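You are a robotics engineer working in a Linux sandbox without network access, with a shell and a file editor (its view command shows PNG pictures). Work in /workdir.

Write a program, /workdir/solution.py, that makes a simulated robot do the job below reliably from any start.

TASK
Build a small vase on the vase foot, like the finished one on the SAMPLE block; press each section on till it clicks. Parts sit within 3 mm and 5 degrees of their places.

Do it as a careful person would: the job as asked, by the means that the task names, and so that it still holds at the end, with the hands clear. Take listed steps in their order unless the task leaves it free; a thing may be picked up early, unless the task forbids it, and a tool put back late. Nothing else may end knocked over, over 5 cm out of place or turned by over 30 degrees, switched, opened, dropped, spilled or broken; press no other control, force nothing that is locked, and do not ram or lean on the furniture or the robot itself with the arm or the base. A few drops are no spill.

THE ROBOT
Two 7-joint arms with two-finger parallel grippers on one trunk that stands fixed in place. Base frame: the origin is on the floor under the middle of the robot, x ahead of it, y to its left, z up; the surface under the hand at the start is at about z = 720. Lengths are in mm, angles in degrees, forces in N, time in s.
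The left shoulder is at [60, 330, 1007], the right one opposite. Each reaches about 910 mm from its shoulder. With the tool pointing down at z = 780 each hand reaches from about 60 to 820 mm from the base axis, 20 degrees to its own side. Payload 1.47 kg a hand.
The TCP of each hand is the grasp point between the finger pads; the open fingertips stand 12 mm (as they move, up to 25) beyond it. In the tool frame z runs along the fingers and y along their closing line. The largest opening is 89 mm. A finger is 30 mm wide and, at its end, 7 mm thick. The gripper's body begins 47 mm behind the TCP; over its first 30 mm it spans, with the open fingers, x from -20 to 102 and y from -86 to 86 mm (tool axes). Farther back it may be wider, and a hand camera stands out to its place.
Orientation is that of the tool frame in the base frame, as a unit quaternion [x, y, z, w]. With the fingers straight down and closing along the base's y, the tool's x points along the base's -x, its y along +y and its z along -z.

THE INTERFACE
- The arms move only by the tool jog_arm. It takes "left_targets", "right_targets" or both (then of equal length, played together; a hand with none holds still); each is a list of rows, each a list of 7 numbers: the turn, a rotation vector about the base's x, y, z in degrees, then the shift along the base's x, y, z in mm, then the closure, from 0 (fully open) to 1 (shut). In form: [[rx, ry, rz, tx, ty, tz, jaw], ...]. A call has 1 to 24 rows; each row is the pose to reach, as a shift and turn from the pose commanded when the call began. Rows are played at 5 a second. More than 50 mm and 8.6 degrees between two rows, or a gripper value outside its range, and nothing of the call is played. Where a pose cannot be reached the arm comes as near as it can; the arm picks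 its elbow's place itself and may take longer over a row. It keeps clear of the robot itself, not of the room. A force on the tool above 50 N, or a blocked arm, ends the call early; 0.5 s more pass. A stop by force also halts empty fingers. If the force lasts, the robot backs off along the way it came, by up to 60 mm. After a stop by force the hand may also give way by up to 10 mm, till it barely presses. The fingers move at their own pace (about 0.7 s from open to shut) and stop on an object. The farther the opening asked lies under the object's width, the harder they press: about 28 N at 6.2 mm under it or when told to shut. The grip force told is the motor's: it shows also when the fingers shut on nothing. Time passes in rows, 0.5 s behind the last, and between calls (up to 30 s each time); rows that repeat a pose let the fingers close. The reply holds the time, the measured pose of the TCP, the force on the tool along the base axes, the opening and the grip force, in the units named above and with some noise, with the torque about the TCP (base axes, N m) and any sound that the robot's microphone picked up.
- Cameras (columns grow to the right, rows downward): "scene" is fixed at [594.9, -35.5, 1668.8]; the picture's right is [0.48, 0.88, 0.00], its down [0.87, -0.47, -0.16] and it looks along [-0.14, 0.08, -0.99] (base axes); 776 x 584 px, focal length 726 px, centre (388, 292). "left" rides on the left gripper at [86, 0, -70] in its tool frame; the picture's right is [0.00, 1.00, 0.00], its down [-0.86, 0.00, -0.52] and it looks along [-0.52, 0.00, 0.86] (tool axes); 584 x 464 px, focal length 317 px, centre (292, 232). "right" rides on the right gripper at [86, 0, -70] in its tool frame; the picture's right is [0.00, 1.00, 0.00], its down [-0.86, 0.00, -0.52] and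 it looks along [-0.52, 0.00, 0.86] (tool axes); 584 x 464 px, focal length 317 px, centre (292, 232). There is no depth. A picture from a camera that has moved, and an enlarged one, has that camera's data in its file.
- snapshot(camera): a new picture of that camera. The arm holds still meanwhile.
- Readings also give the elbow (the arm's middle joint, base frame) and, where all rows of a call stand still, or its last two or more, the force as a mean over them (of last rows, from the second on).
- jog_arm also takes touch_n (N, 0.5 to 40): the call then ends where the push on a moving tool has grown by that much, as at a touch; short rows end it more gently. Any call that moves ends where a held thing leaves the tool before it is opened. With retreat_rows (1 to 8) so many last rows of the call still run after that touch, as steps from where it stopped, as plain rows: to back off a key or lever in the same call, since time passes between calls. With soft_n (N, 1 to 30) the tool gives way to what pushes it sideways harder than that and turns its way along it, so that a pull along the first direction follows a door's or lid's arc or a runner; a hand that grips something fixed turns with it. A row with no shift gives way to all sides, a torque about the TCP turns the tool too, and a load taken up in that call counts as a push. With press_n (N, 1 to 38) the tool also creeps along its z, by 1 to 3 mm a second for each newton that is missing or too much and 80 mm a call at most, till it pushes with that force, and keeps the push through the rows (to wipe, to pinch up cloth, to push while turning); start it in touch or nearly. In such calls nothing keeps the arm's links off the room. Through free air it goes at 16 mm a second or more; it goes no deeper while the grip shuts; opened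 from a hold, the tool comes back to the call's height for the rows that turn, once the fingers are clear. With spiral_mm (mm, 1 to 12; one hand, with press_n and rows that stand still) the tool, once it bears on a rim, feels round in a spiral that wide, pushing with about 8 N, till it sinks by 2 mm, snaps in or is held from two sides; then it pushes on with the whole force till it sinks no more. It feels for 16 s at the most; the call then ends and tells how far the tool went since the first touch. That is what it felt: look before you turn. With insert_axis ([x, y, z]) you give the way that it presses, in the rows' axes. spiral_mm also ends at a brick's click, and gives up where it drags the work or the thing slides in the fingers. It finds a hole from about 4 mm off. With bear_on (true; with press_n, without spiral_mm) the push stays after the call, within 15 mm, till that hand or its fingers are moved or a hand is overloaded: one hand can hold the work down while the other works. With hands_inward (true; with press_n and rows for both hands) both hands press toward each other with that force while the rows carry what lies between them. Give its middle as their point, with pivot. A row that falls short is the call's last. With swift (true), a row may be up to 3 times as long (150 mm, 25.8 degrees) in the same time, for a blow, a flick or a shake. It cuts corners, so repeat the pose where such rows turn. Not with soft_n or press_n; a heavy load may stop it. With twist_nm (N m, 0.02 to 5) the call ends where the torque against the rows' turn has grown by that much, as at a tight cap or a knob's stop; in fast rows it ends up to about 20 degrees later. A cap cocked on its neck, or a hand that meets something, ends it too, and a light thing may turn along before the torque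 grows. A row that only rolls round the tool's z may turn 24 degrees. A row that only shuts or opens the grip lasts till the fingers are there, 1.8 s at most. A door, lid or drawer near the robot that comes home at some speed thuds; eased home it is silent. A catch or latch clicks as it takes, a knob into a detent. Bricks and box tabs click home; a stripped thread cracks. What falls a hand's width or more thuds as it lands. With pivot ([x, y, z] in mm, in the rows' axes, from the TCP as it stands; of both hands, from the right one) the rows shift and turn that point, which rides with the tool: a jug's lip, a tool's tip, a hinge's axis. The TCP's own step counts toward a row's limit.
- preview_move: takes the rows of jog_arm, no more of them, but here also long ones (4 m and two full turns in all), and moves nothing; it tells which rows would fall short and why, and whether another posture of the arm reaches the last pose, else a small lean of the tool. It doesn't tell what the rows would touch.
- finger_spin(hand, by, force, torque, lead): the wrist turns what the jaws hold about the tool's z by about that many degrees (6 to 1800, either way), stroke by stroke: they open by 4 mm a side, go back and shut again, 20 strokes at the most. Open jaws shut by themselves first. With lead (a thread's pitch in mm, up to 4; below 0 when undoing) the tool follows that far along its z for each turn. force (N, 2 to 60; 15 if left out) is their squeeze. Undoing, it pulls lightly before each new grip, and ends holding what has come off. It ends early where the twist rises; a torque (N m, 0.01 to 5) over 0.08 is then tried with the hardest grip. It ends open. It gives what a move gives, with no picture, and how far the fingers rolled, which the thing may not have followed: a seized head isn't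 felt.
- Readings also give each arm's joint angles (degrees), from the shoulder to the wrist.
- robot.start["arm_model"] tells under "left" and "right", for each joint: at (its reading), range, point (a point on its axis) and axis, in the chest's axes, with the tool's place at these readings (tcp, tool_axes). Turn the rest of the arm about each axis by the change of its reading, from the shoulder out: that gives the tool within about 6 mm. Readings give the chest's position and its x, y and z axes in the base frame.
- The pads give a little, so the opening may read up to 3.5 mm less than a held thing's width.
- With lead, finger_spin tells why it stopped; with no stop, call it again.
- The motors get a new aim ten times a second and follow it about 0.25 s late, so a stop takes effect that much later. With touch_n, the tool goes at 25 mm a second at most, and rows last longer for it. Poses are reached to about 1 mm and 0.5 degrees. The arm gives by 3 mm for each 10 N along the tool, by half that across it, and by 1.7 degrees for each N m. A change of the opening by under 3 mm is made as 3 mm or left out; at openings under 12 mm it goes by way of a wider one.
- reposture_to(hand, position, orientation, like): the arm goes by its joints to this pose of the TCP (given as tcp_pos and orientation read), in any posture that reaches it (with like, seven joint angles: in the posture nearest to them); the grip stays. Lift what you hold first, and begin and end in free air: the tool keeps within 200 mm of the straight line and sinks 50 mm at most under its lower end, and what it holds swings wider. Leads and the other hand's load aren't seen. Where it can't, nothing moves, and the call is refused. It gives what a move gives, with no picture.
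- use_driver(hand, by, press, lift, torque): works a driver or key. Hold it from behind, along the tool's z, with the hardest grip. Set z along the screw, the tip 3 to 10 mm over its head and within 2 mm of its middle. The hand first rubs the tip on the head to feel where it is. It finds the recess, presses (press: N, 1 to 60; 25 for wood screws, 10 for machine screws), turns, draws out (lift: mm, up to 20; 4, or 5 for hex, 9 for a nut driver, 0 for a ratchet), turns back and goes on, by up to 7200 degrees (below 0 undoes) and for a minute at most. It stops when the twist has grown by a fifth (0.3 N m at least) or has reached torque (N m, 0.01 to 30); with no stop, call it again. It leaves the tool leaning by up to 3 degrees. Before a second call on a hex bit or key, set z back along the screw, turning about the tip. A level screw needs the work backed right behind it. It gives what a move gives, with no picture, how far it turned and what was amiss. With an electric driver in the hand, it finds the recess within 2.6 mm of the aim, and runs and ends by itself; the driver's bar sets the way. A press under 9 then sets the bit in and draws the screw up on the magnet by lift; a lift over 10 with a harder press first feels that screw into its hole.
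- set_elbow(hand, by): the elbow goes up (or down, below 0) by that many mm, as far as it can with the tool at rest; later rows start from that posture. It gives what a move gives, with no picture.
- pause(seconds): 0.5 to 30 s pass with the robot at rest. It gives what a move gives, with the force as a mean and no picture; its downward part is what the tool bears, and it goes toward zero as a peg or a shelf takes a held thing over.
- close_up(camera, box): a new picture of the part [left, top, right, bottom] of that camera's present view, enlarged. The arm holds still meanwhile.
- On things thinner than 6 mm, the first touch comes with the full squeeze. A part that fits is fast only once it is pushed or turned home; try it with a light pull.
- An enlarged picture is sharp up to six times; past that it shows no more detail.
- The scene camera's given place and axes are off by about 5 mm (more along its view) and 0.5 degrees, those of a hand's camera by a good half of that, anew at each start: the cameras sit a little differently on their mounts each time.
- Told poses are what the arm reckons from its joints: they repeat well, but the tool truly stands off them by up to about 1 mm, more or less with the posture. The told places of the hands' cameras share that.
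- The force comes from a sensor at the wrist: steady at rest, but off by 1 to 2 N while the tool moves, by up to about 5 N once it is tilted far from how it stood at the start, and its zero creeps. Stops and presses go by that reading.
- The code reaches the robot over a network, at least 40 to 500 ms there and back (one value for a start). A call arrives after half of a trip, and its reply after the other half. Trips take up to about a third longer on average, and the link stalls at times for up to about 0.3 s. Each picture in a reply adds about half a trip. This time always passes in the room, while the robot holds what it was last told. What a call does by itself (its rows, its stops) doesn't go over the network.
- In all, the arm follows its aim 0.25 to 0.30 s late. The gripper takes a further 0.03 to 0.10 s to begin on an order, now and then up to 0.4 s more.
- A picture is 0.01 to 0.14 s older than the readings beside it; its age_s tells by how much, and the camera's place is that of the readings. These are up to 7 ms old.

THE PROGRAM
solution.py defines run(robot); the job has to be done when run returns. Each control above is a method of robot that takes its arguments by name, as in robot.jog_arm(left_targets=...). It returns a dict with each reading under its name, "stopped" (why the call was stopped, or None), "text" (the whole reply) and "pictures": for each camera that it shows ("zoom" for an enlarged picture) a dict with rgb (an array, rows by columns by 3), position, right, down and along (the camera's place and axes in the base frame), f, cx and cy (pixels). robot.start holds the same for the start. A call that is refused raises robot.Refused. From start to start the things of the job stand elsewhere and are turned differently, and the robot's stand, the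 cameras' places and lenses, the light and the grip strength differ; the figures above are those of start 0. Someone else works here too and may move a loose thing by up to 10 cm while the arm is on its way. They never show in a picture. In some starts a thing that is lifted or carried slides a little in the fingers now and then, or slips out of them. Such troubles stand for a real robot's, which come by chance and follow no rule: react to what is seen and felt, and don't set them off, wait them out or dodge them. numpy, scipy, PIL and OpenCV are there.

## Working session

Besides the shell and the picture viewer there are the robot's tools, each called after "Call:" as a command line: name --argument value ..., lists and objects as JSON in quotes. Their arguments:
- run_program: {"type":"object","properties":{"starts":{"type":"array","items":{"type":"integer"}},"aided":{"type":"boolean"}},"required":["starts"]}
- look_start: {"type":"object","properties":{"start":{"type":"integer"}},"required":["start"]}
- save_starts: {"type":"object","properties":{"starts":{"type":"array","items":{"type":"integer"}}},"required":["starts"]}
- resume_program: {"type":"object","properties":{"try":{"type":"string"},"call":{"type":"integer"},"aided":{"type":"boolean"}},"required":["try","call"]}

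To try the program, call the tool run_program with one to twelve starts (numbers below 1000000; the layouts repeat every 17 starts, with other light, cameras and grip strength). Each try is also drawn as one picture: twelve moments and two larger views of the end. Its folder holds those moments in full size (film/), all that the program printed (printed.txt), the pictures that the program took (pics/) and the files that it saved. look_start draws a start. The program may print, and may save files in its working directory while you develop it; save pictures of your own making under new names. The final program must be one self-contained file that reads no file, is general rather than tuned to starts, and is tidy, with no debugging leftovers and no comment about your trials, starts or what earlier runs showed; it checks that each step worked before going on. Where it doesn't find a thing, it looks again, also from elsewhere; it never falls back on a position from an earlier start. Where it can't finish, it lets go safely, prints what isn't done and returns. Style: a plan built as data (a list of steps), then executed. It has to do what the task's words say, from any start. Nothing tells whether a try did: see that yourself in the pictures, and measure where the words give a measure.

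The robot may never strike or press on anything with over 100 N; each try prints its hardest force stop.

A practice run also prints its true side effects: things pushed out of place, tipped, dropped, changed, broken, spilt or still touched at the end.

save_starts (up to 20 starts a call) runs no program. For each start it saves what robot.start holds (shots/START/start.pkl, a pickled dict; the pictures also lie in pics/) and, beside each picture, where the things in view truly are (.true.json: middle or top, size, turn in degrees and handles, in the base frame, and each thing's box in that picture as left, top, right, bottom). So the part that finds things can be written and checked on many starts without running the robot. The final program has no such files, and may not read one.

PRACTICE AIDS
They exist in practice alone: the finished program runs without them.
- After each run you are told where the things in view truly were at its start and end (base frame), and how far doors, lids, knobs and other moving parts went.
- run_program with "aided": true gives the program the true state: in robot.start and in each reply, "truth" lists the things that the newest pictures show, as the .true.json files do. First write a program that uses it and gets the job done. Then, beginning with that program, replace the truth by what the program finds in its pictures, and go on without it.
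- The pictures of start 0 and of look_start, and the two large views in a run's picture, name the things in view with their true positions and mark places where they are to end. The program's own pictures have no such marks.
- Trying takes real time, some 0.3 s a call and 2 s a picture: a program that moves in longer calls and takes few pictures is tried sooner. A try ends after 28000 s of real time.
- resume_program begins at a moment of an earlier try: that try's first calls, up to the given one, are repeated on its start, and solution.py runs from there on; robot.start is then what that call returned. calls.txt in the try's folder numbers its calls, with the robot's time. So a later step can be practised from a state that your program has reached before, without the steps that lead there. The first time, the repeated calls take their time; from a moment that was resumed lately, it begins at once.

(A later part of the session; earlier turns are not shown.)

```bash
cd /workdir && cat src/35_survey.py src/50_arm.py
```

```text
# ---------------------------------------------------------------------------
# What stands where on the bench
# ---------------------------------------------------------------------------

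BLOCK_TOP = TABLE_Z + 28.0
SURE, LIKELY, UNCHANGED = 1.0, 0.8, 0.55    # scores of fits
CLEAR_ENOUGH, PLAIN_TO_SEE = 0.25, 0.4      # clarities of fits


class Patch:
    """A patch of brass in an overview, with its close-up and the shapes tried on it."""

    def __init__(self, place, span, area):
        self.place, self.span, self.area = place, span, area
        self.view = None
        self.tried = {}

    def look(self, camera, screens):
        self.view = camera.close_up(self.place, max(1.3 * self.span, 120))
        self.view.screens += screens
        return self

    def reach(self, shape):
        return max(self.span / 2 - shape.radius, 0) + 12

    def fit(self, shape, rest):
        """(score, part) for a shape that rests here in that way."""
        if (shape, rest) not in self.tried:
            middle = self.view.cast(self.view.project(self.place), (TABLE_Z + rest[1]) * UP)
            directions = [0.0] if abs(rest[0]) > 89 else np.arange(0.0, 360, 10)
            self.tried[shape, rest] = best_fit(self.view, [resting(shape, middle, rest, turn) for turn in directions],
                                               self.reach(shape))
        return self.tried[shape, rest]

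    def offset(self, part):
        """How far from this patch's middle a part shows."""
        return np.linalg.norm(self.view.project(part.middle) - self.view.project(self.place)) / self.view.scale

    def free_fit(self, shape, known):
        """(clarity, part) for a shape that lies here in any attitude, on the table or on one of the `known` parts."""
        known = [other for other in known if self.offset(other) < self.span / 2 + 130]
        sure, part = free_fit(self.view, shape, self.place, self.reach(shape) + 12, known)
        return sure, self.settled(part, known)

    def settled(self, part, known):
        """A part brought down along the line of sight, onto the first of the `known` parts in its way or the table."""
        lift = part.middle[2] - part.skin()[:, 2].min()
        for column in sorted((head_of(other).column() for other in known), key=lambda column: -column[3]):
            perched = self.view.levelled(part, column[3] + lift)
            if apart(perched.middle, np.array(column)) < column[2]:
                return perched
        part = self.view.levelled(part, TABLE_Z + lift)
        rest = min(part.shape.rests, key=lambda rest: abs(90 - part.lean - rest[0]))
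        return resting(part.shape, part.middle, rest, azimuth(part.axis)) if is_resting(part) else part


def best_fit(view, guesses, reach):
    """(score, part) for the guess that fits best, once it is slid over the table by up to `reach`."""
    score, part = best_of(match(view, guess, reach) for guess in guesses)
    sharp = refine([view], [part], np.array([3, 3, 15, 0, 0, 10.0]))
    return score + clarity(view, sharp), view.levelled(sharp, part.middle[2])


def brass_patches(view, without=()):
    """The patches of brass on the table's near part, leaving out the outlines of the parts `without`."""
    mask = (view.brass_field > 0).astype(np.uint8)
    for part in without:
        mask[cv2.dilate(covered(view, part), disc(3 * view.scale)) > 0] = 0
    closed = cv2.morphologyEx(mask, cv2.MORPH_CLOSE, disc(5 * view.scale))
    patches = []
    for outline in cv2.findContours(closed, cv2.RETR_EXTERNAL, cv2.CHAIN_APPROX_NONE)[0]:
        middle, radius = cv2.minEnclosingCircle(outline)
        place = view.cast(np.array(middle), (TABLE_Z + 15) * UP)
        scale = view.f / ((place - view.eye) @ view.axes[:, 2])
        patch = Patch(place, 2 * radius / scale, cv2.contourArea(cv2.convexHull(outline)) / scale ** 2)
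        reach = min(apart(place, shoulder_of(side)) for side in SIDES)
        if 70 < patch.area < 14000 and patch.span < 260 and reach < 920 and place[0] > 100:
            patches.append(patch)
    return patches


def find_sample(view):
    """The finished vase on its block, or None: the best fit among the big patches that border on wood."""
    shape, found = vase(len(SECTIONS)), [(0.3, None)]
    for patch in brass_patches(view):
        if patch.area > 1800:
            middle = view.cast(view.project(patch.place), (BLOCK_TOP + 100) * UP)
            score, part = match(view, match(view, Part(shape, middle - 100 * UP), 70)[1], 20)
            around = np.round(view.project(part.base + 38 * heading(np.arange(0.0, 360, 10)))).astype(int)
            columns, rows = np.clip(around, 0, view.size - 1).T
            if view.wood[rows, columns].mean() > 0.12:
                found.append((score, part))
    return best_of(found)[1]


def find_clutter(view):
    """Places of low things that are not of brass: what is wooden, or far darker or brighter than the table."""
    grey = np.log(cv2.GaussianBlur(view.rgb.mean(2), (0, 0), 1.0) + 8)
    window = np.ones((round(45 * view.scale),) * 2, np.uint8)
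    odd = np.maximum(*(cv2.morphologyEx(grey, hat, window) for hat in (cv2.MORPH_BLACKHAT, cv2.MORPH_TOPHAT)))
    near_brass = cv2.dilate(view.brass_field, disc(24 * view.scale)) > 0
    mask = view.wood & (grey > grey.mean() - 1) | (odd > 0.65) & ~near_brass
    rows, columns = np.nonzero(cv2.morphologyEx(mask.astype(np.uint8), cv2.MORPH_OPEN, disc(1)))
    return view.cast(np.stack([columns, rows], 1), (CLUTTER_TOP - 8) * UP)


def distance_map(points):
    """Per cell of the table: how far it lies outside the area that the points cover, below 0 within it."""
    taken = np.zeros(MAP_CELLS, np.uint8)
    taken[map_cells(points)] = 1
    taken = cv2.morphologyEx(taken, cv2.MORPH_CLOSE, disc(2))
    return (ndimage.distance_transform_edt(1 - taken) - ndimage.distance_transform_edt(taken)) * MAP_CELL


class Bench:
    """What is known of the table: the loose sections, the vase so far, the sample and the clutter."""

    def __init__(self, robot):
        self.scene = Camera(robot, "scene")
        self.built = 1
        self.loose, self.stack, self.sample = {}, None, None
        self.first_clutter, self.clutter = None, None
        self.places = []    # where sections have stood
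        self.errors = []    # (place, the scene camera's error there)
        self.doubts = []    # parts that were not as they had seemed
        self.snags = []     # hand poses at which a grip has failed

    def scene_error(self, points):
        """What to add to points from the scene camera, going by what the hand cameras found nearby."""
        if not self.errors:
            return np.zeros(3)
        places, errors = np.array(self.errors).transpose(1, 0, 2)
        weights = 1 / (apart(points[..., None, :], places) ** 2 + 60.0 ** 2)
        return weights @ errors / weights.sum(-1, keepdims=True)

    def note(self, part):
        """Takes in a hand camera's measure of a loose section or of the vase."""
        old = self.loose.get(part.shape) or self.stack
        error = (part.middle - old.middle) * [1, 1, 0]
        if np.linalg.norm(error) < (8 if self.errors else 25) and is_resting(old):
            self.errors.append((old.middle, self.scene_error(old.middle) + error))
        if part.shape in self.loose:
            self.loose[part.shape] = part
        else:
            self.stack = self.stack.moved(error)

    def doubt(self, part):
        self.doubts.append(part)
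        self.loose.pop(part.shape, None)

    def doubted(self, shape):
        return [part for part in self.doubts if part.shape is shape]

    def set_built(self, count):
        self.built, self.stack = count, Part(vase(count), self.stack.base)

    def corrected(self, part, sign=1):
        """A part from the scene camera where it truly is, or with sign -1 the other way round."""
        return part and part.moved(sign * self.scene_error(part.middle))

    def survey(self, wanted):
        """Takes in all that the scene camera shows; what it does not show is taken to be where it was.

        Gives the shapes that were not seen, of the vase and the section `wanted`.
        """
        view = self.scene.overview()
        sample = find_sample(view) or self.corrected(self.sample, -1)
        expected = self.corrected(self.stack, -1)
        stack = expected and still_there(self.scene, expected, sample)
        tall = [part for part in (sample, stack) if part]
        patches = [patch.look(self.scene, tall) for patch in brass_patches(view, tall)]
        found = recognise(patches, SECTIONS[self.built:] + [vase(self.built)] * (not stack), self.doubts,
                          [self.corrected(part, -1) for part in self.loose.values()])
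        stack = found.pop(vase(self.built), stack)
        if wanted and (wanted not in found or not is_upright(found[wanted]) or self.doubted(wanted)):
            if wanted not in found and expected:
                patches.append(Patch((stack or expected).top + UP * 10, 30, 0).look(self.scene, []))
            candidate = found.pop(wanted, None)
            found[wanted] = self.search(wanted, candidate, patches, [*found.values(), sample, stack or expected], CLEAR_ENOUGH)
        self.sample, self.stack = self.corrected(sample), self.corrected(stack) or self.stack
        self.loose.update({shape: self.corrected(part) for shape, part in found.items() if part})
        self.places += [part.middle for part in self.loose.values()
                        if all(apart(part.middle, place) > 20 for place in self.places)]
        clutter = find_clutter(view)
        self.first_clutter = clutter if self.first_clutter is None else self.first_clutter
        clutter = np.vstack([self.first_clutter, clutter])
        self.clutter = distance_map(clutter + self.scene_error(clutter))
        return [vase(self.built)] * (not stack) + [shape for shape, part in found.items() if not part]

    def search(self, shape, candidate, patches, known, least):
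        """A section in any attitude, or None; `candidate` is what was found among its rests, if anything."""
        known, fits = [part for part in known if part], [(least, None)]
        if candidate:
            patch = min(patches, key=lambda patch: patch.offset(candidate))
            sharp = refine([patch.view], [candidate], np.array([3, 3, 15, 0, 0, 10.0]))
            fits.append((clarity(patch.view.without(known), sharp) + 0.08, patch.settled(candidate, known)))
            patches = [patch] if fits[-1][0] > PLAIN_TO_SEE and not times_doubted(candidate, self.doubts) else patches
        fits += [patch.free_fit(shape, known) for patch in patches]
        log("   search", shape.name, [(round(sure, 2), part.middle.round(), round(part.lean)) for sure, part in fits[1:] if sure > 0.2])
        return best_of((sure - 0.05 * times_doubted(part, self.doubts), part) for sure, part in fits)[1]

    def look_for_sample(self, camera):
        self.sample = find_sample(camera.overview())
        return bool(self.sample)

    def look_for(self, shape, camera):
        """Searches a hand camera's picture for a section or the vase; tells whether it shows."""
        view = camera.overview()
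        known = [part for part in (*self.loose.values(), self.sample, self.stack) if part and part.shape is not shape]
        patches = [patch.look(camera, known) for patch in brass_patches(view, known)]
        part = recognise(patches, [shape], self.doubts, [], known).get(shape)
        if shape in SECTIONS:
            part = self.search(shape, part, patches, known, PLAIN_TO_SEE)
            self.loose.update({shape: part} if part else {})
        else:
            self.stack = part or self.stack
        return bool(part)

    def neighbours(self, part):
        """The other loose sections that come close to a part."""
        return [other for shape, other in self.loose.items() if shape is not part.shape
                and apart(other.middle, part.middle) < other.column()[2] + part.column()[2] + 15]

    def obstacles(self, *without):
        """Everything on the table but the loose sections `without`."""
        margin = 3.0 if self.errors else 15.0
        columns = [part.column(margin) for shape, part in self.loose.items() if shape not in without]
        for whole in (self.stack, self.sample):
            if whole:
                columns += [[*whole.base[:2], shape.radius + margin, whole.base[2] + level + shape.height]
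                            for shape, level in zip(SECTIONS, LEVELS) if level < whole.shape.seat]
        return Obstacles(np.array(columns).reshape(-1, 4), self.clutter, np.array(self.places), self.snags)

    def free_spots(self, obstacles, side, near):
        """A few roomy spots in easy reach of a hand; they lie between places where parts stood, so on the table."""
        places = np.array([*self.places, self.stack.base])
        spots = (0.45 * (places[:, None] + places) + 0.1 * places.mean(0)).reshape(-1, 3) * [1, 1, 0] + TABLE_Z * UP
        room = self.clutter[map_cells(spots)]
        for column in obstacles.columns:
            room = np.minimum(room, apart(spots, column) - column[2] - 50 * (column[3] > TABLE_Z + 70))
        merit = np.minimum(room, 70) - apart(spots, near) / 15 - np.abs(apart(spots, shoulder_of(side)) - 480) / 8
        chosen = []
        for spot in spots[np.argsort(-merit)]:
            if len(chosen) < 3 and all(apart(spot, other) > 40 for other in chosen):
                chosen.append(spot)
        return chosen


def still_there(camera, part, screen):
    """An upright part as the camera shows it now, if that is about where it was; else None."""
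    view = camera.close_up(part.middle, 100 + part.shape.height / 3)
    view.screens += [screen] if screen else []
    score, found = best_fit(view, [part], 10)
    log("   stack", score)
    return found if score > UNCHANGED else None


def alike(part, other, distance):
    return part.shape is other.shape and apart(part.middle, other.middle) < distance and part.axis @ other.axis > 0.9


def times_doubted(part, doubts):
    return sum(alike(part, other, 15) for other in doubts) if part else 0


def recognise(patches, shapes, doubts, expected, known=()):
    """Shares out the shapes among the patches: the sure upright ones first, then those left in any of their rests.

    A part that is where it was `expected` may be half hidden, and none can be where a `known` one is.
    """
    found = {}

    def merit(fit):
        return fit[0] - 0.15 * times_doubted(fit[1], doubts) + 0.15 * (fit[1].shape.height > 100)

    def share_out(fits, least, least_if_expected):
        for fit in sorted(fits, key=merit, reverse=True):
            part = fit[1]
            free = all(apart(part.middle, other.middle) > 0.75 * (part.shape.radius + other.shape.radius)
                       for other in (*found.values(), *known))
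            needed = least_if_expected if any(alike(part, other, 4) for other in expected) else least
            if merit(fit) > needed and free and part.shape not in found:
                found[part.shape] = part
                log("   found", part.shape.name, fit[0], part.lean)

    def explained(patch):
        return any(patch.offset(part) + patch.span / 2 < max(part.shape.radius, part.shape.height / 2) + 14
                   for part in found.values())

    unsure = {part.shape for part in doubts}
    share_out([patch.fit(shape, shape.rests[0]) for patch in patches for shape in shapes if shape not in unsure], SURE, SURE)
    share_out([patch.fit(shape, rest) for patch in patches if not explained(patch)
               for shape in shapes if shape not in found
               for rest in (shape.rests if shape in SECTIONS else shape.rests[:1])], LIKELY, UNCHANGED)
    return found


# ---------------------------------------------------------------------------
# One arm with its hand and camera
# ---------------------------------------------------------------------------

@dataclass
class Fingers:
    """The two fingers, as something that hides things from the hand's camera."""
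    position: np.ndarray
    axes: np.ndarray
    opening: float

    def hides(self, points, eye):
        toward = unit(eye - points)
        first = np.maximum(np.sum((self.position - points) * toward, 1, keepdims=True) - 45, 0.5)
        rays = (points + toward * first)[:, None] + toward[:, None] * np.arange(110.0)[:, None]
        x, y, z = np.moveaxis((rays - self.position) @ self.axes, -1, 0)
        back, aside = finger_tip(self.opening) - z, np.abs(y) - self.opening / 2
        thickness = np.interp(back, [0, 33, 60], [8.5, 20, 56])
        return ((np.abs(x) < PAD_HALF_WIDTH + 1) & (back > -1) & (aside > -0.6) & (aside < thickness)).any(1)


class HandCamera(Camera):
    """A hand's camera; its place is reckoned from the hand's, with the error of its mount once that is measured."""

    def __init__(self, arm):
        super().__init__(arm.robot, arm.side)
        self.arm = arm
        self.place = (np.array(self.lens["position"]) - arm.position) @ arm.axes
        self.axes = arm.axes.T @ camera_axes(self.lens)
        self.mount, self.calibrated = np.zeros(6), False

    def view_from(self, picture, position, axes, focus):
        view = View(picture, position + axes @ self.place, axes @ self.axes, focus).remounted(self.mount)
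        view.screens.append(Fingers(position, axes, self.arm.opening))
        if self.arm.held:
            view.screens.append(self.arm.held.carried_to(position, axes))
        return view

    def view_of(self, picture, focus):
        return self.view_from(picture, self.arm.position, camera_axes(picture) @ self.axes.T, focus)

    def foreseen(self, focus):
        return self.view_from(self.lens, self.arm.position, self.arm.axes, focus)


class Arm:
    def __init__(self, robot, side):
        self.robot, self.side = robot, side
        self.reply = robot.start
        self.asked_opening = MAX_OPENING
        self.aim = self.position  # where the hand was told to be; the joints' steps scatter it about that
        self.yaw = 0.0
        self.held = None          # the part between the fingers, in the tool frame
        self.grip_width = None    # the opening at which it was gripped
        self.taken_at = None      # the pose at which it left the table
        self.free_force = None    # the force read just before it touched the vase
        self.low = False          # whether the fingers may be down among things
        self.clicks = self.pops = 0    # joints heard to close and to spring open
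        self.parked = False
        self.camera = HandCamera(self)

    def reading(self, name):
        return np.array(self.reply[f"{self.side}_{name}"], float)

    @property
    def position(self):
        return self.reading("tcp_pos")

    @property
    def axes(self):
        return Rotation.from_quat(self.reading("orientation")).as_matrix()

    @property
    def opening(self):
        return float(self.reading("gripper_width"))

    @property
    def force(self):
        return self.reading("wrist_force")

    @property
    def pose(self):
        axes = self.axes
        yaw = self.yaw + wrap(azimuth(axes[:, 1]) + 90 - self.yaw)
        return np.array([*self.position, yaw, np.degrees(np.arctan2(axes[2, 0], -axes[2, 2]))])

    @property
    def load(self):
        """The held part, in the base frame."""
        return self.held.carried_to(self.position, self.axes)

    @property
    def spheres(self):
        """What must stay clear of things: the hand and what it holds."""
        return np.vstack([hand_spheres(self.opening), *([load_spheres(self.held)] if self.held else [])])

    @property
    def grips(self):
        """Whether the fingers still have what they took."""
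        return bool(self.held) and abs(self.opening - self.grip_width) < 3

    def take(self, reply, aim):
        self.reply = reply
        miss = self.position - aim
        self.aim = aim + 0.35 * miss if np.linalg.norm(miss) < 1.5 and not reply["stopped"] else self.position
        self.yaw = self.pose[3]
        self.clicks += str(reply.get("heard")).count("snap")
        self.pops += str(reply.get("heard")).count("pop")

    def jog(self, rows, **options):
        """Plays rows of (turn, shift); tells whether they ran to their end."""
        jaw = float(np.clip(1 - self.asked_opening / MAX_OPENING, 0, 1))
        targets = [[*map(float, row), jaw] for row in rows]
        self.parked = False
        self.take(self.robot.jog_arm(**{f"{self.side}_targets": targets}, **options), self.aim + targets[-1][3:6])
        return not self.reply["stopped"] and "out of reach" not in self.reply["text"]

    def move(self, waypoints, step=40.0, **options):
        """Goes through the waypoints in straight lines; tells whether it got there."""
        corners = [self.pose, *np.reshape(waypoints, (-1, 5))]
        poses = np.concatenate([between(a, b, step, 7.0) for a, b in zip(corners, corners[1:])] + [corners[-1][None]])
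        for first in range(0, len(poses), 22):
            part = poses[first:first + 22]
            turns = Rotation.from_matrix(tool_axes(part) @ self.axes.T).as_rotvec(degrees=True)
            if not self.jog(np.hstack([turns, part[:, :3] - self.aim]), **options):
                return False
        return True

    def nudge(self, shift, step=20.0, **options):
        """Shifts the hand's aim without turning it, which also works while it bears on something."""
        count = int(np.clip(np.ceil(np.linalg.norm(shift) / step), 1, 22))
        return self.jog([[0, 0, 0, *(np.array(shift) * min(k / count, 1))] for k in range(1, count + 3)], **options)

    def set_opening(self, opening):
        self.asked_opening = min(opening, MAX_OPENING)
        self.jog([[0] * 6] * 3)

    def reposture(self, pose):
        """Goes by the joints to a pose high above the table, elbow up and wrist unwound."""
        outward = azimuth(pose[:3] - shoulder_of(self.side)) * -SIDES[self.side]
        self.yaw = pose[3]
        self.take(self.robot.reposture_to(
            hand=self.side, position=pose[:3].tolist(), like=[float(outward), -20, 0, 118, 0, 85, 0],
            orientation=Rotation.from_matrix(tool_axes(pose)).as_quat().tolist()), pose[:3])
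```

```bash
cd /workdir && cat src/60_grips.py
```

```text
# ---------------------------------------------------------------------------
# Grips, and the choice among them
# ---------------------------------------------------------------------------

SPIGOT, STEM, GIRTH, ENDS = "spigot", "stem", "girth", "ends"
SPARE_OPENING = 11.0


def direction_of(part):
    """The azimuth that the top of a lying part points to; 0 for one that stands on either end."""
    return 0.0 if abs(part.axis[2]) > 0.98 else azimuth(part.axis)


def mounting_style(shape):
    return GIRTH if shape is MOUTH else SPIGOT


def grip_styles(part):
    """The styles of grip that suit a part as it lies."""
    if part.lean > 140:
        return [STEM if part.shape is MOUTH else GIRTH]
    by_spigot = part.shape is not MOUTH and (part.lean < 3 or 60 < part.lean < 108)
    return [GIRTH] + [SPIGOT] * by_spigot + [ENDS] * (abs(part.lean - 90) < 13)


def grip_width(shape, style):
    return {SPIGOT: 2 * shape.spigot, STEM: 2 * shape.outer[1, 0], GIRTH: 2 * shape.radius, ENDS: shape.height}[style]


def grip_poses(part, style, yaws, tilts):
    """The hand's poses for a style of grip."""
    poses = np.column_stack([np.zeros((len(yaws), 3)), yaws, tilts])
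    axes, shape = tool_axes(poses), part.shape
    tip = finger_tip(grip_width(shape, style))
    if style == SPIGOT:
        up = part.axis @ axes
        slant = np.degrees(np.arctan2(up[:, 0], -up[:, 2]))
        inset = np.interp(slant, [5, 10, 20, 30, 45, 80], [PAD_HALF_WIDTH, 9, 5, 3, 0, -9])
        overhang = np.sqrt(shape.outer[-4, 0] ** 2 - shape.spigot ** 2) * np.tan(np.radians(max(slant[0] - 90, 0)))
        point = part.at(shape.seat + (0.2 if is_upright(part) else 0.9 + overhang))
        in_tool = [-PAD_HALF_WIDTH, 0, tip] + inset[:, None] * np.cross(up, [0, 1, 0])
    else:
        widest = shape.outer[shape.outer[:, 0].argmax(), 1]
        point = part.at({STEM: 2.5, GIRTH: widest, ENDS: shape.height / 2}[style])
        floor = point[2] - 6.5 if style == STEM else part.skin()[:, 2].min() + 1.8
        room = max(point[2] - floor, 6.5)
        point[2] = floor + room
        sine, cosine = np.abs(np.sin(np.radians(tilts))) + 1e-6, np.cos(np.radians(tilts))
        aside = np.clip((8 * cosine + PAD_HALF_WIDTH * sine - room) / sine, 0, 11)
        depth = np.minimum((room - (PAD_HALF_WIDTH - aside) * sine) / cosine, 15)
        in_tool = np.column_stack([-np.sign(tilts) * aside, 0 * depth, tip - depth])
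    return shifted(poses, point - np.einsum("nij,nj->ni", axes, in_tool))


def holding_tilt(held):
    """The lean of the fingers at which a held part stands upright."""
    return np.degrees(np.arctan2(held.axis[0], -held.axis[2]))


def holding_poses(held, place, yaws):
    """The hand's poses that hold a part upright with its base at a place."""
    poses = np.column_stack([np.zeros((len(yaws), 3)), yaws, np.full(len(yaws), holding_tilt(held))])
    return shifted(poses, place - tool_axes(poses) @ held.base)


def load_spheres(held):
    """Rows of (x, y, z, radius) that enclose a held part."""
    skin = held.skin().reshape(len(held.shape.outer), -1, 3)[[0, -4, -1]].reshape(-1, 3)
    return np.column_stack([skin[::2], np.ones(len(skin[::2]))])


def release_opening(held, width):
    """How far to open when setting a part down: unless it is held by its top, it must be free to tip over."""
    return max(width, 2 * held.shape.radius * (held.shape is MOUTH)) + SPARE_OPENING


def yaws_about(side, place):
    return azimuth(place - shoulder_of(side)) + np.arange(-165.0, 181, 15)


def cheapest(options):
    """Of (cost, choice) pairs, the one that costs least."""
    return min(options, key=lambda option: option[0], default=(np.inf, None))


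@dataclass
class Grip:
    """A way to take a part as it was seen."""
    side: str
    style: str
    part: Part
    pose: np.ndarray
    skew: float    # by how much the closing fingers turn a lying part

    @property
    def width(self):
        return grip_width(self.part.shape, self.style)

    @property
    def span(self):
        """The opening at which the fingers meet the part."""
        across = (self.part.skin() - self.pose[:3]) @ tool_axes(self.pose)[:, 1]
        return self.width if self.style in (SPIGOT, STEM) else 2 * np.abs(across).max()

    @property
    def opening(self):
        return min(self.span + SPARE_OPENING, MAX_OPENING)

    @property
    def held(self):
        return self.part.moved(0, UP * self.skew).seen_from(self.pose[:3], tool_axes(self.pose))

    def pose_for(self, part):
        """The pose for the same grip on the part as it is seen now."""
        yaw = self.pose[3] + wrap(direction_of(part) - direction_of(self.part))
        return grip_poses(part, self.style, np.array([yaw]), self.pose[4:])[0]


def possible_grips(side, part, style, obstacles, skews=(0,)):
    """The grips of a style that this hand can reach, the best one for each lean of the fingers: (cost, grip)."""
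    outward = azimuth(part.middle - shoulder_of(side))
    tilts = [-30, -12, 0, 12, 24, 36, 48, 56]
    if abs(part.axis[2]) > 0.98:
        fans = {0: yaws_about(side, part.middle)}
        tilts = [0, 12, 20, 28, 36, 44] + [-30, -12, 56] * (style != SPIGOT)
    elif style == SPIGOT:
        fans = {0: outward + wrap(direction_of(part) + np.zeros(1) - outward)}
        tilts = {max(90 - part.lean - more, 0) for more in (0, 20, 40)}
    else:
        turns = np.array([-90, 90] if style == ENDS else [0, 180])
        fans = {skew: outward + wrap(direction_of(part) + turns + skew - outward) for skew in skews}

    def best_of(tilt, skew, yaws):
        poses = grip_poses(part, style, yaws, np.full(len(yaws), float(tilt)))
        spheres = hand_spheres(Grip(side, style, part, poses[0], skew).opening)
        costs = obstacles.cost_with_lift(side, poses, spheres, TRAVEL_HEIGHT)
        costs += abs(tilt) / 15 + abs(skew) / 8 + np.abs(yaws - outward) / 200
        for snag in obstacles.snags:
            likeness = np.cos(np.radians(yaws - snag[3])) ** 2 * np.exp(-abs(tilt - snag[4]) / 60)
            costs += 3 * likeness * (apart(poses, snag) < 20)
        return costs.min(), Grip(side, style, part, poses[costs.argmin()], skew)

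    best = [cheapest(best_of(tilt, *fan) for fan in fans.items()) for tilt in tilts]
    return [option for option in best if np.isfinite(option[0])]


def release_leans(held, width):
    """For each rest that a load can be set down in, other than upside down: (cost, the hand's pose over the origin)."""
    shape, spheres, best = held.shape, hand_spheres(release_opening(held, width)), {}
    skin = held.skin()
    for tilt in np.arange(-36.0, 57, 2):
        up = tool_axes(np.array([0, 0, 0, 0, tilt]))[2]
        height, elevation = -(skin @ up).min(), 90 - angle_between(held.axis, up)
        rest = shape.settles_to(elevation)
        unsure = any(abs(shape.settles_to(min(elevation + error, 90))[0] - rest[0]) > 45 for error in (-6, 6))
        cost = abs(tilt) / 15 + abs(elevation - rest[0]) / 6 + 5 * unsure
        if rest[0] > -89 and cost < best.get(rest, [np.inf])[0] and (height + spheres[:, :3] @ up - spheres[:, 3]).min() > -2:
            best[rest] = cost, np.array([0, 0, TABLE_Z + height, 0, tilt])
    return best


def possible_releases(side, held, width, spots, obstacles):
    """The ways for a hand to set its load down at one of the spots: (cost, pose, the part at rest)."""
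    spheres = np.vstack([hand_spheres(release_opening(held, width)), load_spheres(held)])
    for rest, (cost, pose) in release_leans(held, width).items():
        for spot in spots:
            yaws = yaws_about(side, spot)
            poses = pose + np.outer(yaws, [0, 0, 0, 1, 0])
            poses[:, :2] = (spot - tool_axes(poses) @ held.middle)[:, :2]
            costs = cost + obstacles.cost_with_lift(side, poses, spheres, TRAVEL_HEIGHT) + np.abs(yaws - yaws.mean()) / 200
            for k in np.nonzero(np.isfinite(costs))[0]:
                yield costs[k], poses[k], resting(held.shape, spot, rest, azimuth(tool_axes(poses[k]) @ held.axis))


def best_yaw(side, held, width, place, obstacles):
    """(cost, yaw) for the hand that lowers a held part to a place."""
    yaws = yaws_about(side, place)
    costs = obstacles.cost_with_lift(side, holding_poses(held, place, yaws), hand_spheres(width + 8), 35)
    costs += np.abs(yaws - azimuth(place - shoulder_of(side))) / 200
    return costs.min(), yaws[costs.argmin()]


class Handling:
    """Weighs the ways to handle one section, with the bench as it is now."""

    def __init__(self, bench, handicaps, obstacles):
        self.bench, self.handicaps, self.obstacles = bench, handicaps, obstacles
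        self.onward_costs = {}

    def grips(self, part, styles, skews=(0,)):
        grips = [(cost + self.handicaps[side], grip) for side in SIDES for style in styles
                 for cost, grip in possible_grips(side, part, style, self.obstacles, skews)]
        return sorted(grips, key=lambda option: option[0])

    def best_mount(self, part):
        """(cost, grip) for the best grip with which one hand can take a part and set it on the vase."""
        best, place = (np.inf, None), self.bench.stack.at(self.bench.stack.shape.seat)
        for cost, grip in self.grips(part, {mounting_style(part.shape)} & {*grip_styles(part)}):
            if cost < best[0] and abs(grip.held.axis[1]) < 0.05 and holding_tilt(grip.held) > -15:
                cost += best_yaw(grip.side, grip.held, grip.width, place, self.obstacles)[0]
                best = cheapest([best, (cost, grip)])
        return best

    def onward_cost(self, part):
        """What it will cost to mount a part that has been set down: at once, or after standing it up."""
        key = tuple(np.round([*part.middle, *part.axis * 10]))
        if key not in self.onward_costs:
            costs = [self.best_mount(part)[0], 40 + part.lean / 10]
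            if costs[0] > 18 and not is_upright(part):
                costs += [cost + 10 + release_leans(grip.held, grip.width).get(part.shape.rests[0], [np.inf])[0]
                          for cost, grip in self.grips(part, [GIRTH]) if abs(grip.pose[4]) >= 30]
            self.onward_costs[key] = min(costs)
        return self.onward_costs[key]

    def best_release(self, side, held, width, near, bound=np.inf):
        """(cost, pose) for setting a load down so that it is easiest to mount afterwards."""
        best, spots = (bound, None), self.bench.free_spots(self.obstacles, side, near)
        releases = sorted(possible_releases(side, held, width, spots, self.obstacles), key=lambda release: release[0])
        for cost, pose, part in releases[:60]:
            if cost < best[0]:
                best = cheapest([best, (cost + self.onward_cost(part), pose)])
        return best

    def best_move(self, part, bound=np.inf):
        """(cost, grip) for the best grip with which to put a part where, or how, it is easier to mount."""
        best = bound, None
        for cost, grip in self.grips(part, grip_styles(part), (0, -15, 15, -30, 30)):
            if cost + 1 < best[0]:
                more, pose = self.best_release(grip.side, grip.held, grip.width, part.middle, best[0] - cost)
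                best = best if pose is None else (cost + more, grip)
        return best


def best_press(bench, handicaps):
    """How two fingers can best bear on the vase's top: (side, opening, the top as seen from the tool, yaw).

    They bear most steadily when flat, with their ends or their sides.
    """
    head, options = head_of(bench.stack).shape, []
    opening = 2 * (head.outer[-1, 0] - 4.5)
    for side in SIDES:
        for tilt in (0, 12, 30, 50, 75, 90):
            contact = np.array([-PAD_HALF_WIDTH * (tilt > 0), 0, finger_tip(opening) - 17 * (tilt == 90)])
            top = Part(head, contact, tool_axes(np.array([0, 0, 0, 0, tilt]))[2])
            cost, yaw = best_yaw(side, top, opening, bench.stack.top + UP * 12, bench.obstacles())
            options.append((cost + 8 * (tilt % 90 > 0) + tilt / 90 + handicaps[side], (side, opening, top, yaw)))
    cost, press = cheapest(options)
    if not np.isfinite(cost):
        raise Trouble("no hand reaches the top of the vase")
    return press
```

```bash
cd /workdir && head -c 29000 src/70_skills.py
```

```text
# ---------------------------------------------------------------------------
# The work
# ---------------------------------------------------------------------------

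MOST_PRESS = 36.0
ATTEMPTS = 8
DETOUR_COST = 2.5
LOOK_ALIKES = (COLLAR, BEAD, THROAT)

# (yaw from straight out, tilt, camera's angle off the vertical, distance)
ROUND_VIEWS = [(0, 0, 25, 200), (-90, 0, 10, 190), (-90, 0, 38, 140), (-40, 28, 0, 190), (0, 28, 12, 135),
               (40, 28, -8, 160), (90, 0, 38, 140), (90, 0, 10, 190)]
# (bearing from the shoulder toward the robot's middle, distance) of poses that overlook the table
LOOKOUTS = [(-35, 420), (5, 420), (45, 420), (-10, 620), (25, 620)]
# (toward the camera, sideways): where to try a section on its spigot, from where it seems to be
ENTRY_OFFSETS = [(0, 0), (0, 0), (0.6, 0), (-0.6, 0), (0, 0.6), (0, -0.6), (1.2, 0), (-1.2, 0)]


class Builder:
    def __init__(self, robot):
        self.arms = {side: Arm(robot, side) for side in SIDES}
        self.bench = Bench(robot)
        self.rng = np.random.default_rng(0)

    def heard(self):
        """(clicks, pops) of joints since the last section went home."""
        return np.sum([(arm.clicks, arm.pops) for arm in self.arms.values()], 0)

    def handicaps(self):
        """What speaks against each hand: its camera may still have to be measured."""
        return {side: 1.5 * (not arm.camera.calibrated) for side, arm in self.arms.items()}

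    # --- getting about ---

    def travel(self, arm, goal):
        """Takes the hand, and what it holds, to a pose through free air."""
        for other in self.arms.values():
            if other is not arm:
                self.park(other)
        self.follow_route(arm, goal)

    def follow_route(self, arm, goal):
        route = find_route(arm.side, arm.pose, goal, arm.spheres, self.bench.obstacles(), bool(arm.held), self.rng)
        if route is None:
            raise Trouble(f"the {arm.side} hand has no clear way")
        self.go(arm, route, 25.0 if arm.held else 45.0)

    def go(self, arm, waypoints, step=20.0, **options):
        if not arm.move(waypoints, step, **options):
            raise Trouble(f"the {arm.side} hand stopped short: {arm.reply['stopped'] or 'out of reach'}")

    def park(self, arm):
        if arm.parked:
            return
        if self.bench.clutter is None:
            arm.nudge(UP * max(1100 - arm.position[2], 0), 40.0)
        else:
            self.follow_route(arm, parking_pose(arm.side))
        if self.bench.clutter is None or np.abs(arm.reading("joint angles")[[2, 4, 6]]).max() > 25:
            arm.reposture(parking_pose(arm.side))
        arm.parked = True

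    def park_both(self):
        for arm in self.arms.values():
            self.park(arm)

    # --- looking ---

    def look_over(self, wanted=None):
        """Surveys the bench with both hands out of the way, and seeks what that does not show with their cameras."""
        bench = self.bench
        self.park_both()
        missing = bench.survey(wanted)
        log("survey", [s.name for s in missing], {s.name: (p.middle.round(), round(p.lean)) for s, p in bench.loose.items()}, bench.stack and bench.stack.base)
        if bench.doubted(wanted) and (missing or apart(bench.loose[wanted].middle, bench.stack.base) < 10):
            if self.lies_on_vase(wanted):
                return
        for shape in missing:
            known = bench.loose.get(shape) if shape in SECTIONS else bench.stack
            last = known or (bench.doubted(shape) or [None])[-1]
            if not any(bench.look_for(shape, camera) for camera in self.lookouts(last)) and not known:
                raise Trouble(f"the {shape.name} is nowhere to be seen")
        if not bench.sample and not bench.errors:
            any(bench.look_for_sample(camera) for camera in self.lookouts(None))

    def lookouts(self, last_seen):
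        """Takes the hands' cameras, one after the other, to poses that overlook the table, the nearest first."""
        place = last_seen.middle if last_seen else self.bench.scene.foreseen(UP).eye
        poses = [(side, np.array([*(shoulder_of(side) + distance * heading(-way * bearing))[:2], 1080, -way * bearing, 25]))
                 for side, way in SIDES.items() for bearing, distance in LOOKOUTS]
        for side, pose in sorted(poses, key=lambda lookout: apart(lookout[1], place)):
            self.arms[side].asked_opening = MAX_OPENING
            self.travel(self.arms[side], pose)
            log("lookout", side, pose)
            yield self.arms[side].camera

    def lies_on_vase(self, shape):
        """Looks whether a section that left the fingers has come down on its spigot, and if so counts it as put on."""
        bench = self.bench
        bench.set_built(bench.built + 1)
        try:
            arm, pose_over = self.plan_press()
            self.travel(arm, self.viewpoints(arm, pose_over(bench.stack), head_of(bench.stack))[0])
            self.sight(arm, head_of(bench.stack), 4, PLAIN_TO_SEE)
        except Trouble:
            bench.set_built(bench.built - 1)
            return False
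        bench.loose.pop(shape, None)
        return True

    def sight(self, arm, part, reach, least=CLEAR_ENOUGH):
        """Finds a part in a close-up of the hand's camera, within `reach` of where it should be: (view, part).

        With a wide reach it also tries other heights, for a camera or a part whose height is unsure.
        """
        head, wide = head_of(part), reach > 10
        view = arm.camera.close_up(head.middle, 2.6 * head.shape.radius + 2 * reach + 24)
        alone, propped = wide and head.base[2] < TABLE_Z + 20, part.shape in self.bench.loose and not is_resting(part)
        turns = [0] if abs(part.axis[2]) > 0.98 else [-8, -4, 0, 4, 8]
        rises = range(-27, 10, 3) if propped and wide else [0] if arm.camera.calibrated else range(-9, 10, 3)

        def fit(guess):
            guesses = [view.levelled(guess, guess.middle[2] + rise).moved(0, UP * turn) for rise in rises for turn in turns]
            found = best_of(match(view, guess, reach, alone) for guess in guesses)[1]
            found = refine([view], [found], np.array([3, 3, 3, 3 * propped, 3 * propped, 5.0]))
            return clarity(view, found), found

        sure, found = fit(part)
        rivals = [fit(Part(shape, found.base, found.axis))[0] for shape in LOOK_ALIKES
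                  if alone and part.shape in LOOK_ALIKES and shape is not part.shape and shape in SECTIONS[self.bench.built:]]
        log("sight", head.shape.name, found.base, found.base - part.base, sure, np.array(rivals), view=view, part=found)
        if sure < max([least, *rivals]):
            self.bench.doubt(part)
            raise Trouble(f"the {part.shape.name} is not where it seemed to be")
        return view, found

    def viewpoints(self, arm, near, part):
        """Poses beside `near` from which the camera sees a part whole and from well above, the best first."""
        poses = np.array([shifted(near, way * aside + UP * rise) for way in heading(near[3] + np.arange(0.0, 360, 45))
                          for aside in (15, 35, 60, 110) for rise in (10, 40)])
        obstacles = self.bench.obstacles()
        poses[:, 2] += np.maximum(TRAVEL_HEIGHT - obstacles.check(arm.side, poses, arm.spheres)[2], 0)
        costs = obstacles.cost(arm.side, poses, arm.spheres)
        ring = heading(np.arange(0.0, 360, 30))
        marks = np.vstack([part.top + ring * 5, part.top + ring * (part.shape.radius + 6), part.middle + ring * part.shape.radius])
        for k in np.nonzero(np.isfinite(costs))[0]:
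            view = arm.camera.view_from(arm.camera.lens, poses[k, :3], tool_axes(poses[k]), part.middle)
            shown = (np.abs(view.project(marks) - view.size / 2) < view.size / 2).all(1)
            for screen in view.screens:
                shown &= ~screen.hides(marks, view.eye)
            costs[k] += (12 * (1 - shown.mean()) + angle_between(unit(view.eye - part.top), UP) / 12
                         + abs(np.linalg.norm(poses[k, :3] - near[:3]) - 55) / 40)
        if not np.isfinite(costs.min()):
            raise Trouble(f"the {arm.side} camera cannot get a view of the {part.shape.name}")
        return poses[np.argsort(costs)[:np.isfinite(costs).sum()]]

    def approach(self, arm, part, pose_over):
        """Brings the hand to `pose_over(part)`, measuring the part on the way and from there.

        Gives its uppermost section: the last view tells in which direction that lies, both views how far.
        Each time that the part has been missed, another viewpoint is taken.
        """
        viewpoints = self.viewpoints(arm, pose_over(part), head_of(part))
        self.travel(arm, viewpoints[2 * len(self.bench.doubted(part.shape)) % min(len(viewpoints), 9)])
        if arm.held:
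            self.check_load(arm)
        first_view, first = self.sight(arm, part, 14)
        propped = not is_resting(part)
        part = first if propped else first_view.levelled(first, part.middle[2])
        self.bench.note(part)
        self.travel(arm, pose_over(part))
        if arm.held:
            self.check_load(arm)
        view, second = self.sight(arm, part, 2.5, 0.6 * CLEAR_ENOUGH)
        tilt = 3.0 if propped or not is_upright(part) else 0.3 if part.shape.height > 60 else 0.0
        slack = np.array([2, 2, 3.0 if propped else 0.1, tilt, tilt, 3])
        both = head_of(refine([first_view, view], [first, second], slack, (0.5, 0.4)))
        sightline = unit(both.middle - view.eye)
        head = both.moved(view.cast(view.project(head_of(second).middle), both.middle, sightline) - both.middle)
        head = refine([view], [head], np.array([1, 1, 0, 0, 0, 0]), (0.5, 0.4), frame_about(sightline))
        log("both", head.top, head.top - both.top, head.axis, clarity(first_view, head), clarity(view, head), truth=head.shape.name)
        return head

    def poses_around(self, arm, point):
        """Poses in easy reach from which the open hand's camera sees a point from different sides."""
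        yaw, tilt, slant, distance = np.array(ROUND_VIEWS, float).T
        yaw += azimuth(point - shoulder_of(arm.side))
        eyes = point + distance[:, None] * (heading(yaw) * np.sin(np.radians(slant))[:, None]
                                            + UP * np.cos(np.radians(slant))[:, None])
        poses = np.column_stack([eyes, yaw, tilt])
        poses = shifted(poses, -tool_axes(poses) @ arm.camera.place)
        strain, gap, height = self.bench.obstacles().check(arm.side, poses, hand_spheres(MAX_OPENING))
        return poses[(strain < 0.85) & (gap > 8) & (height > 35)]

    def calibrate(self, arm):
        """Measures how the hand's camera sits on its mount, by looking at one upright part from several sides."""
        arm.set_opening(MAX_OPENING)
        upright = [part for part in self.bench.loose.values() if is_upright(part) and is_resting(part)] + [head_of(self.bench.stack)]
        part = max(upright, key=lambda part: len(self.poses_around(arm, part.top)) + self.rng.random()
                   + 1.5 * (part.shape in (CUP, SHOULDER, CONE)) + (part.shape in self.bench.loose))
        height, views, fits = part.base[2], [], []
        for k in range(len(ROUND_VIEWS)):
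            poses = self.poses_around(arm, part.top)
            if k >= len(poses):
                break
            self.travel(arm, poses[k])
            view, fit = self.sight(arm, part, 9 if views else 26)
            part = part if views else view.levelled(fit, part.middle[2])
            if clarity(view, fit) > 1.5 * CLEAR_ENOUGH:
                views.append(view)
                fits.append(fit)
        if len(views) < 3:
            raise Trouble(f"the {arm.side} camera has too few views of the {part.shape.name}")
        mount, part = fit_mount(views, fits, height)
        misses = [np.linalg.norm(view.remounted(mount).project(part.top) - view.project(fit.top)) / view.scale
                  for view, fit in zip(views, fits)]
        log("mount", mount, part.base, np.array(misses), truth=part.shape.name)
        if max(misses) > 1.1:
            raise Trouble(f"the views of the {part.shape.name} do not agree")
        arm.camera.mount, arm.camera.calibrated = mount, True
        self.bench.note(part)

    def check_load(self, arm):
        """Looks at the held part and takes note of how it lies between the fingers."""
        load = arm.load
        view = arm.camera.close_up(load.middle, 2.6 * load.shape.radius + 36)
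        view.screens.pop()
        slid = [load.moved(-UP * sag, arm.axes[:, 1] * turn) for sag in (0, 4, 8) for turn in range(-36, 37, 6)]
        fits = []
        for guesses, reach in (([load], 3), (slid, 12)):
            found = best_of(match(view, guess, reach, False, unit(view.eye - load.middle)) for guess in guesses)[1]
            found = refine([view], [found], np.array([1, 0.5, 1, 1, 2, 0]), frame=arm.axes)
            fits.append((clarity(view, found), found))
            if fits[-1][0] > 0.42:
                break
        sure, found = best_of(fits)
        held = found.seen_from(arm.position, arm.axes)
        log("load", held.base - arm.held.base, held.axis - arm.held.axis, clarity(view, load), [round(f[0], 2) for f in fits],
            arm.opening, view=view, part=found, truth=load.shape.name)
        if sure < CLEAR_ENOUGH:
            raise Trouble(f"the {load.shape.name} does not lie in the fingers as it should")
        arm.held = held

    # --- handling ---

    def pick(self, grip):
        """Takes a part off the table and lifts it."""
        arm, shape = self.arms[grip.side], grip.part.shape
        arm.asked_opening = max(grip.opening, 50)

        def pose_over(part, gap=14.0):
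            pose = grip.pose_for(part)
            x, _, z = tool_axes(pose)[2]
            lowest = pose[2] + z * finger_tip(grip.width) - abs(x) * PAD_HALF_WIDTH
            top = max(other.column()[3] for other in [part, *self.bench.neighbours(part)])
            return shifted(pose, UP * (top - lowest + gap))

        part = self.approach(arm, grip.part, pose_over)
        pose = grip.pose_for(part)
        arm.asked_opening, arm.low = grip.opening, True
        self.go(arm, pose_over(part, 4.0), 8.0)
        for _ in range(2):
            arm.move(pose, 2.5, touch_n=5)
            if abs(arm.position[2] - pose[2]) < 0.5:
                break
        log("down", arm.position - pose[:3], arm.force, arm.reply["stopped"])
        arrived = np.linalg.norm(arm.position - pose[:3]) < 2.5
        if arrived:
            arm.set_opening(0)
            log("grip", arm.opening, grip.width, arm.position - pose[:3], arm.force, arm.reading("finger_force"))
        if not arrived or not grip.width - (2.5 if grip.style == SPIGOT else 6) < arm.opening < grip.span + 1.5:
            self.bench.snags.append(pose)
            self.bench.doubts.append(part)
            raise Trouble(f"the fingers did not {'close on' if arrived else 'get down to'} the {shape.name}")
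        held = part.moved(0, UP * grip.skew).seen_from(arm.position, arm.axes)
        arm.held, arm.grip_width, arm.taken_at = held.moved([0, -held.middle[1], 0]), arm.opening, arm.pose
        del self.bench.loose[shape]
        self.go(arm, shifted(arm.pose, UP * TRAVEL_HEIGHT), 15.0)

    def set_down(self, arm):
        """Puts the held part on the table where it will be easy to take again, or else back where it was."""
        handling = Handling(self.bench, self.handicaps(), self.bench.obstacles())
        _, pose = handling.best_release(arm.side, arm.held, arm.opening, arm.position)
        log("set down", _, pose)
        pose = arm.taken_at if pose is None else pose
        self.travel(arm, shifted(pose, UP * 30))
        if arm.nudge(-UP * 22, 4.0, touch_n=4):
            arm.nudge(-UP * 12, 0.7, touch_n=3)
        log("put", arm.position - pose[:3], arm.force, arm.reply["stopped"])
        self.bench.loose[arm.held.shape] = arm.load
        arm.set_opening(release_opening(arm.held, arm.opening))
        self.let_go(arm)

    def let_go(self, arm):
        """Opens the fingers a little, unless they are open already, and lifts them clear."""
        if arm.asked_opening == 0:
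            arm.set_opening(arm.opening + SPARE_OPENING)
        arm.held = None
        clear = shifted(arm.pose, UP * 35)
        if not arm.move(clear, 8.0):
            self.go(arm, clear, 8.0)
        arm.low = False

    def take_up(self, shape):
        """Gets a section into a hand that can set it on the vase, putting it elsewhere first if need be.

        Gives that arm, or None if the section proves to lie on the vase already.
        """
        moves = 0
        while moves < 5:
            self.look_over(shape)
            if shape not in self.bench.loose:
                return None
            arm, grip, direct = self.choose_grip(shape, 2.0 * moves)
            if not arm.camera.calibrated:
                self.calibrate(arm)
                continue
            self.pick(grip)
            if direct:
                return arm
            self.set_down(arm)
            moves += 1
        raise Trouble(f"the {shape.name} will not lie so that a hand can set it on the vase")

    def choose_grip(self, shape, impatience):
        """(arm, grip, whether that grip serves for setting the section on the vase).

        Where the section is hemmed in, the fingers have to feel their way past its loose neighbours.
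        """
        bench, part = self.bench, self.bench.loose[shape]
        for passed_over in ([], bench.neighbours(part)):
            handling = Handling(bench, self.handicaps(), bench.obstacles(shape, *(other.shape for other in passed_over)))
            cost, mount = handling.best_mount(part)
            detour, move = handling.best_move(part, cost - impatience - DETOUR_COST)
            log("choose", cost, mount and (mount.side, mount.pose), detour, move and (move.side, move.style, move.pose))
            if move or mount:
                return self.arms[(move or mount).side], move or mount, not move
        bench.doubt(part)
        raise Trouble(f"no hand can get a grip on the {shape.name}")

    def slide_on(self, arm):
        """Lowers the held section until its socket is over the vase's spigot."""
        bench, shape = self.bench, arm.held.shape
        yaw = best_yaw(arm.side, arm.held, arm.opening, bench.stack.at(bench.stack.shape.seat), bench.obstacles())[1]

        def pose_over(stack, rise=12.0):
            return holding_poses(arm.held, stack.top + UP * rise, [yaw])[0]

        log("yaw", yaw, pose_over(bench.stack))
        for toward, sideways in ENTRY_OFFSETS:
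            stack = self.approach(arm, bench.stack, pose_over)
            self.go(arm, shifted(pose_over(stack, 2.5), toward * heading(yaw) + sideways * heading(yaw + 90)), 8.0)
            log("over", arm.position - pose_over(stack, 2.5)[:3], arm.force, arm.reading("joint angles"))
            arm.free_force = arm.force
            for touch in (3.5, 6.0):
                touched = not arm.nudge(-UP * 15, 0.6, touch_n=touch)
                depth = stack.top[2] - arm.load.base[2]
                log("entered", depth, arm.position - pose_over(stack, 2.5)[:3], arm.force - arm.free_force, touched, arm.reply.get("heard"))
                if not touched or not arm.grips:
                    raise Trouble(f"the {shape.name} did not come to rest on the vase")
                if depth > 3.5:
                    return
            self.go(arm, shifted(arm.pose, UP * 14), 5.0)
        raise Trouble(f"the {shape.name} did not slide onto the {head_of(bench.stack).shape.name}")

    def plan_press(self):
        """The arm that can best press on the vase's top with its fingertips, and its pose over a vase."""
        handicaps = {side: 3 * handicap + self.arms[side].parked for side, handicap in self.handicaps().items()}
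        side, opening, top, yaw = best_press(self.bench, handicaps)
        self.arms[side].asked_opening = opening
        return self.arms[side], lambda stack, rise=14.0: holding_poses(top, stack.top + UP * rise, [yaw])[0]

    def touch_top(self):
        """Sets two fingertips on the top of the vase; gives that arm."""
        arm, pose_over = self.plan_press()
        opening, arm.asked_opening = arm.asked_opening, max(arm.asked_opening, 40)
        stack = self.approach(arm, self.bench.stack, pose_over)
        arm.set_opening(opening)
        self.go(arm, pose_over(stack, 7.0), 8.0)
        arm.free_force, arm.low = arm.force, True
        touched = not arm.nudge(-UP * 14, 0.6, touch_n=3.5)
        log("touch", arm.position - pose_over(stack, 0)[:3], arm.force - arm.free_force, touched)
        if not touched:
            raise Trouble("the fingertips missed the top of the vase")
        return arm

    def press(self, arm):
        """Bears down, step by step, until the joint clicks; then eases off and lifts the hand clear.

        A joint that has clicked and popped, and then takes the full force in silence, is shut again.
        """
        arm.held = None
        start, aim = arm.position, np.zeros(3)
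        for _ in range(24):
            push, (clicks, pops) = arm.force - arm.free_force, self.heard()
            log("  press", arm.position - start, push, arm.reply.get("heard"), arm.opening)
            if clicks > pops or push[2] > MOST_PRESS or start[2] - arm.position[2] > 8:
                break
            shift = (start - arm.position) * [0.7, 0.7, 0] - (3.5 if push[2] < 11 else 2.2) * UP
            aim += shift
            arm.nudge(shift, 1.8)
        arm.nudge(-aim + UP * (arm.position[2] - start[2]), 4.0)
        log("eased", arm.position - start, arm.force - arm.free_force)
        if clicks and push[2] > MOST_PRESS:
            arm.pops -= pops
        self.let_go(arm)

    def recover(self):
        """Empties both hands gently and lifts them clear."""
        for arm in self.arms.values():
            if arm.held:
                log("recover", arm.opening, arm.position, arm.load.base)
                arm.nudge(UP * 15, 5.0)
                if arm.grips:
                    self.set_down(arm)
                else:
                    self.bench.doubt(arm.load)
            if arm.low:
                self.let_go(arm)

    # --- the steps of the plan ---

    def put_on(self, shape):
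        """Sets a section on the spigot of the one before it."""
        arm = self.take_up(shape)
        if arm:
            self.slide_on(arm)
            self.bench.set_built(self.bench.built + 1)

    def press_home(self, shape):
        """Presses the uppermost section down until it clicks, and lets go.

        The hand that brought a section by its spigot bears on its seat; otherwise two fingertips press on its top.
        """
        arm = next((arm for arm in self.arms.values() if arm.held), None)
        if arm and mounting_style(shape) == SPIGOT:
            self.press(arm)
        elif arm:
            self.let_go(arm)
            self.press(self.touch_top())
        elif np.subtract(*self.heard()) < 1:
            self.look_over()
            self.press(self.touch_top())
        if np.subtract(*self.heard()) < 1:
            raise Trouble(f"the {shape.name} did not click")
        for arm in self.arms.values():
            arm.clicks = arm.pops = 0


# ---------------------------------------------------------------------------
# The plan
# ---------------------------------------------------------------------------

@dataclass
class Step:
    title: str
    action: object
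    arguments: tuple = ()


PLAN = [Step(f"{title} the {shape.name}", action, (shape,)) for shape in SECTIONS[1:]
        for title, action in (("put on", Builder.put_on), ("press home", Builder.press_home))]
WITHDRAW = Step("take the hands clear", Builder.park_both)


def carry_out(robot, builder, step):
    """Tries a step, clearing up after each trouble; tells whether it was done."""
    for attempt in range(ATTEMPTS):
        log("=====", step.title, attempt)
        try:
            if attempt or step is WITHDRAW:
                builder.recover()
            step.action(builder, *step.arguments)
            return True
        except (Trouble, robot.Refused, ValueError, cv2.error) as trouble:
            print(f"{step.title}: {trouble}")
    return False


def run(robot):
    builder = Builder(robot)
    to_do = list(PLAN)
    while to_do and carry_out(robot, builder, to_do[0]):
        del to_do[0]
    if not carry_out(robot, builder, WITHDRAW):
        to_do.append(WITHDRAW)
    print("Not done: " + "; ".join(step.title for step in to_do) if to_do else "The vase is built; every section clicked.")
```

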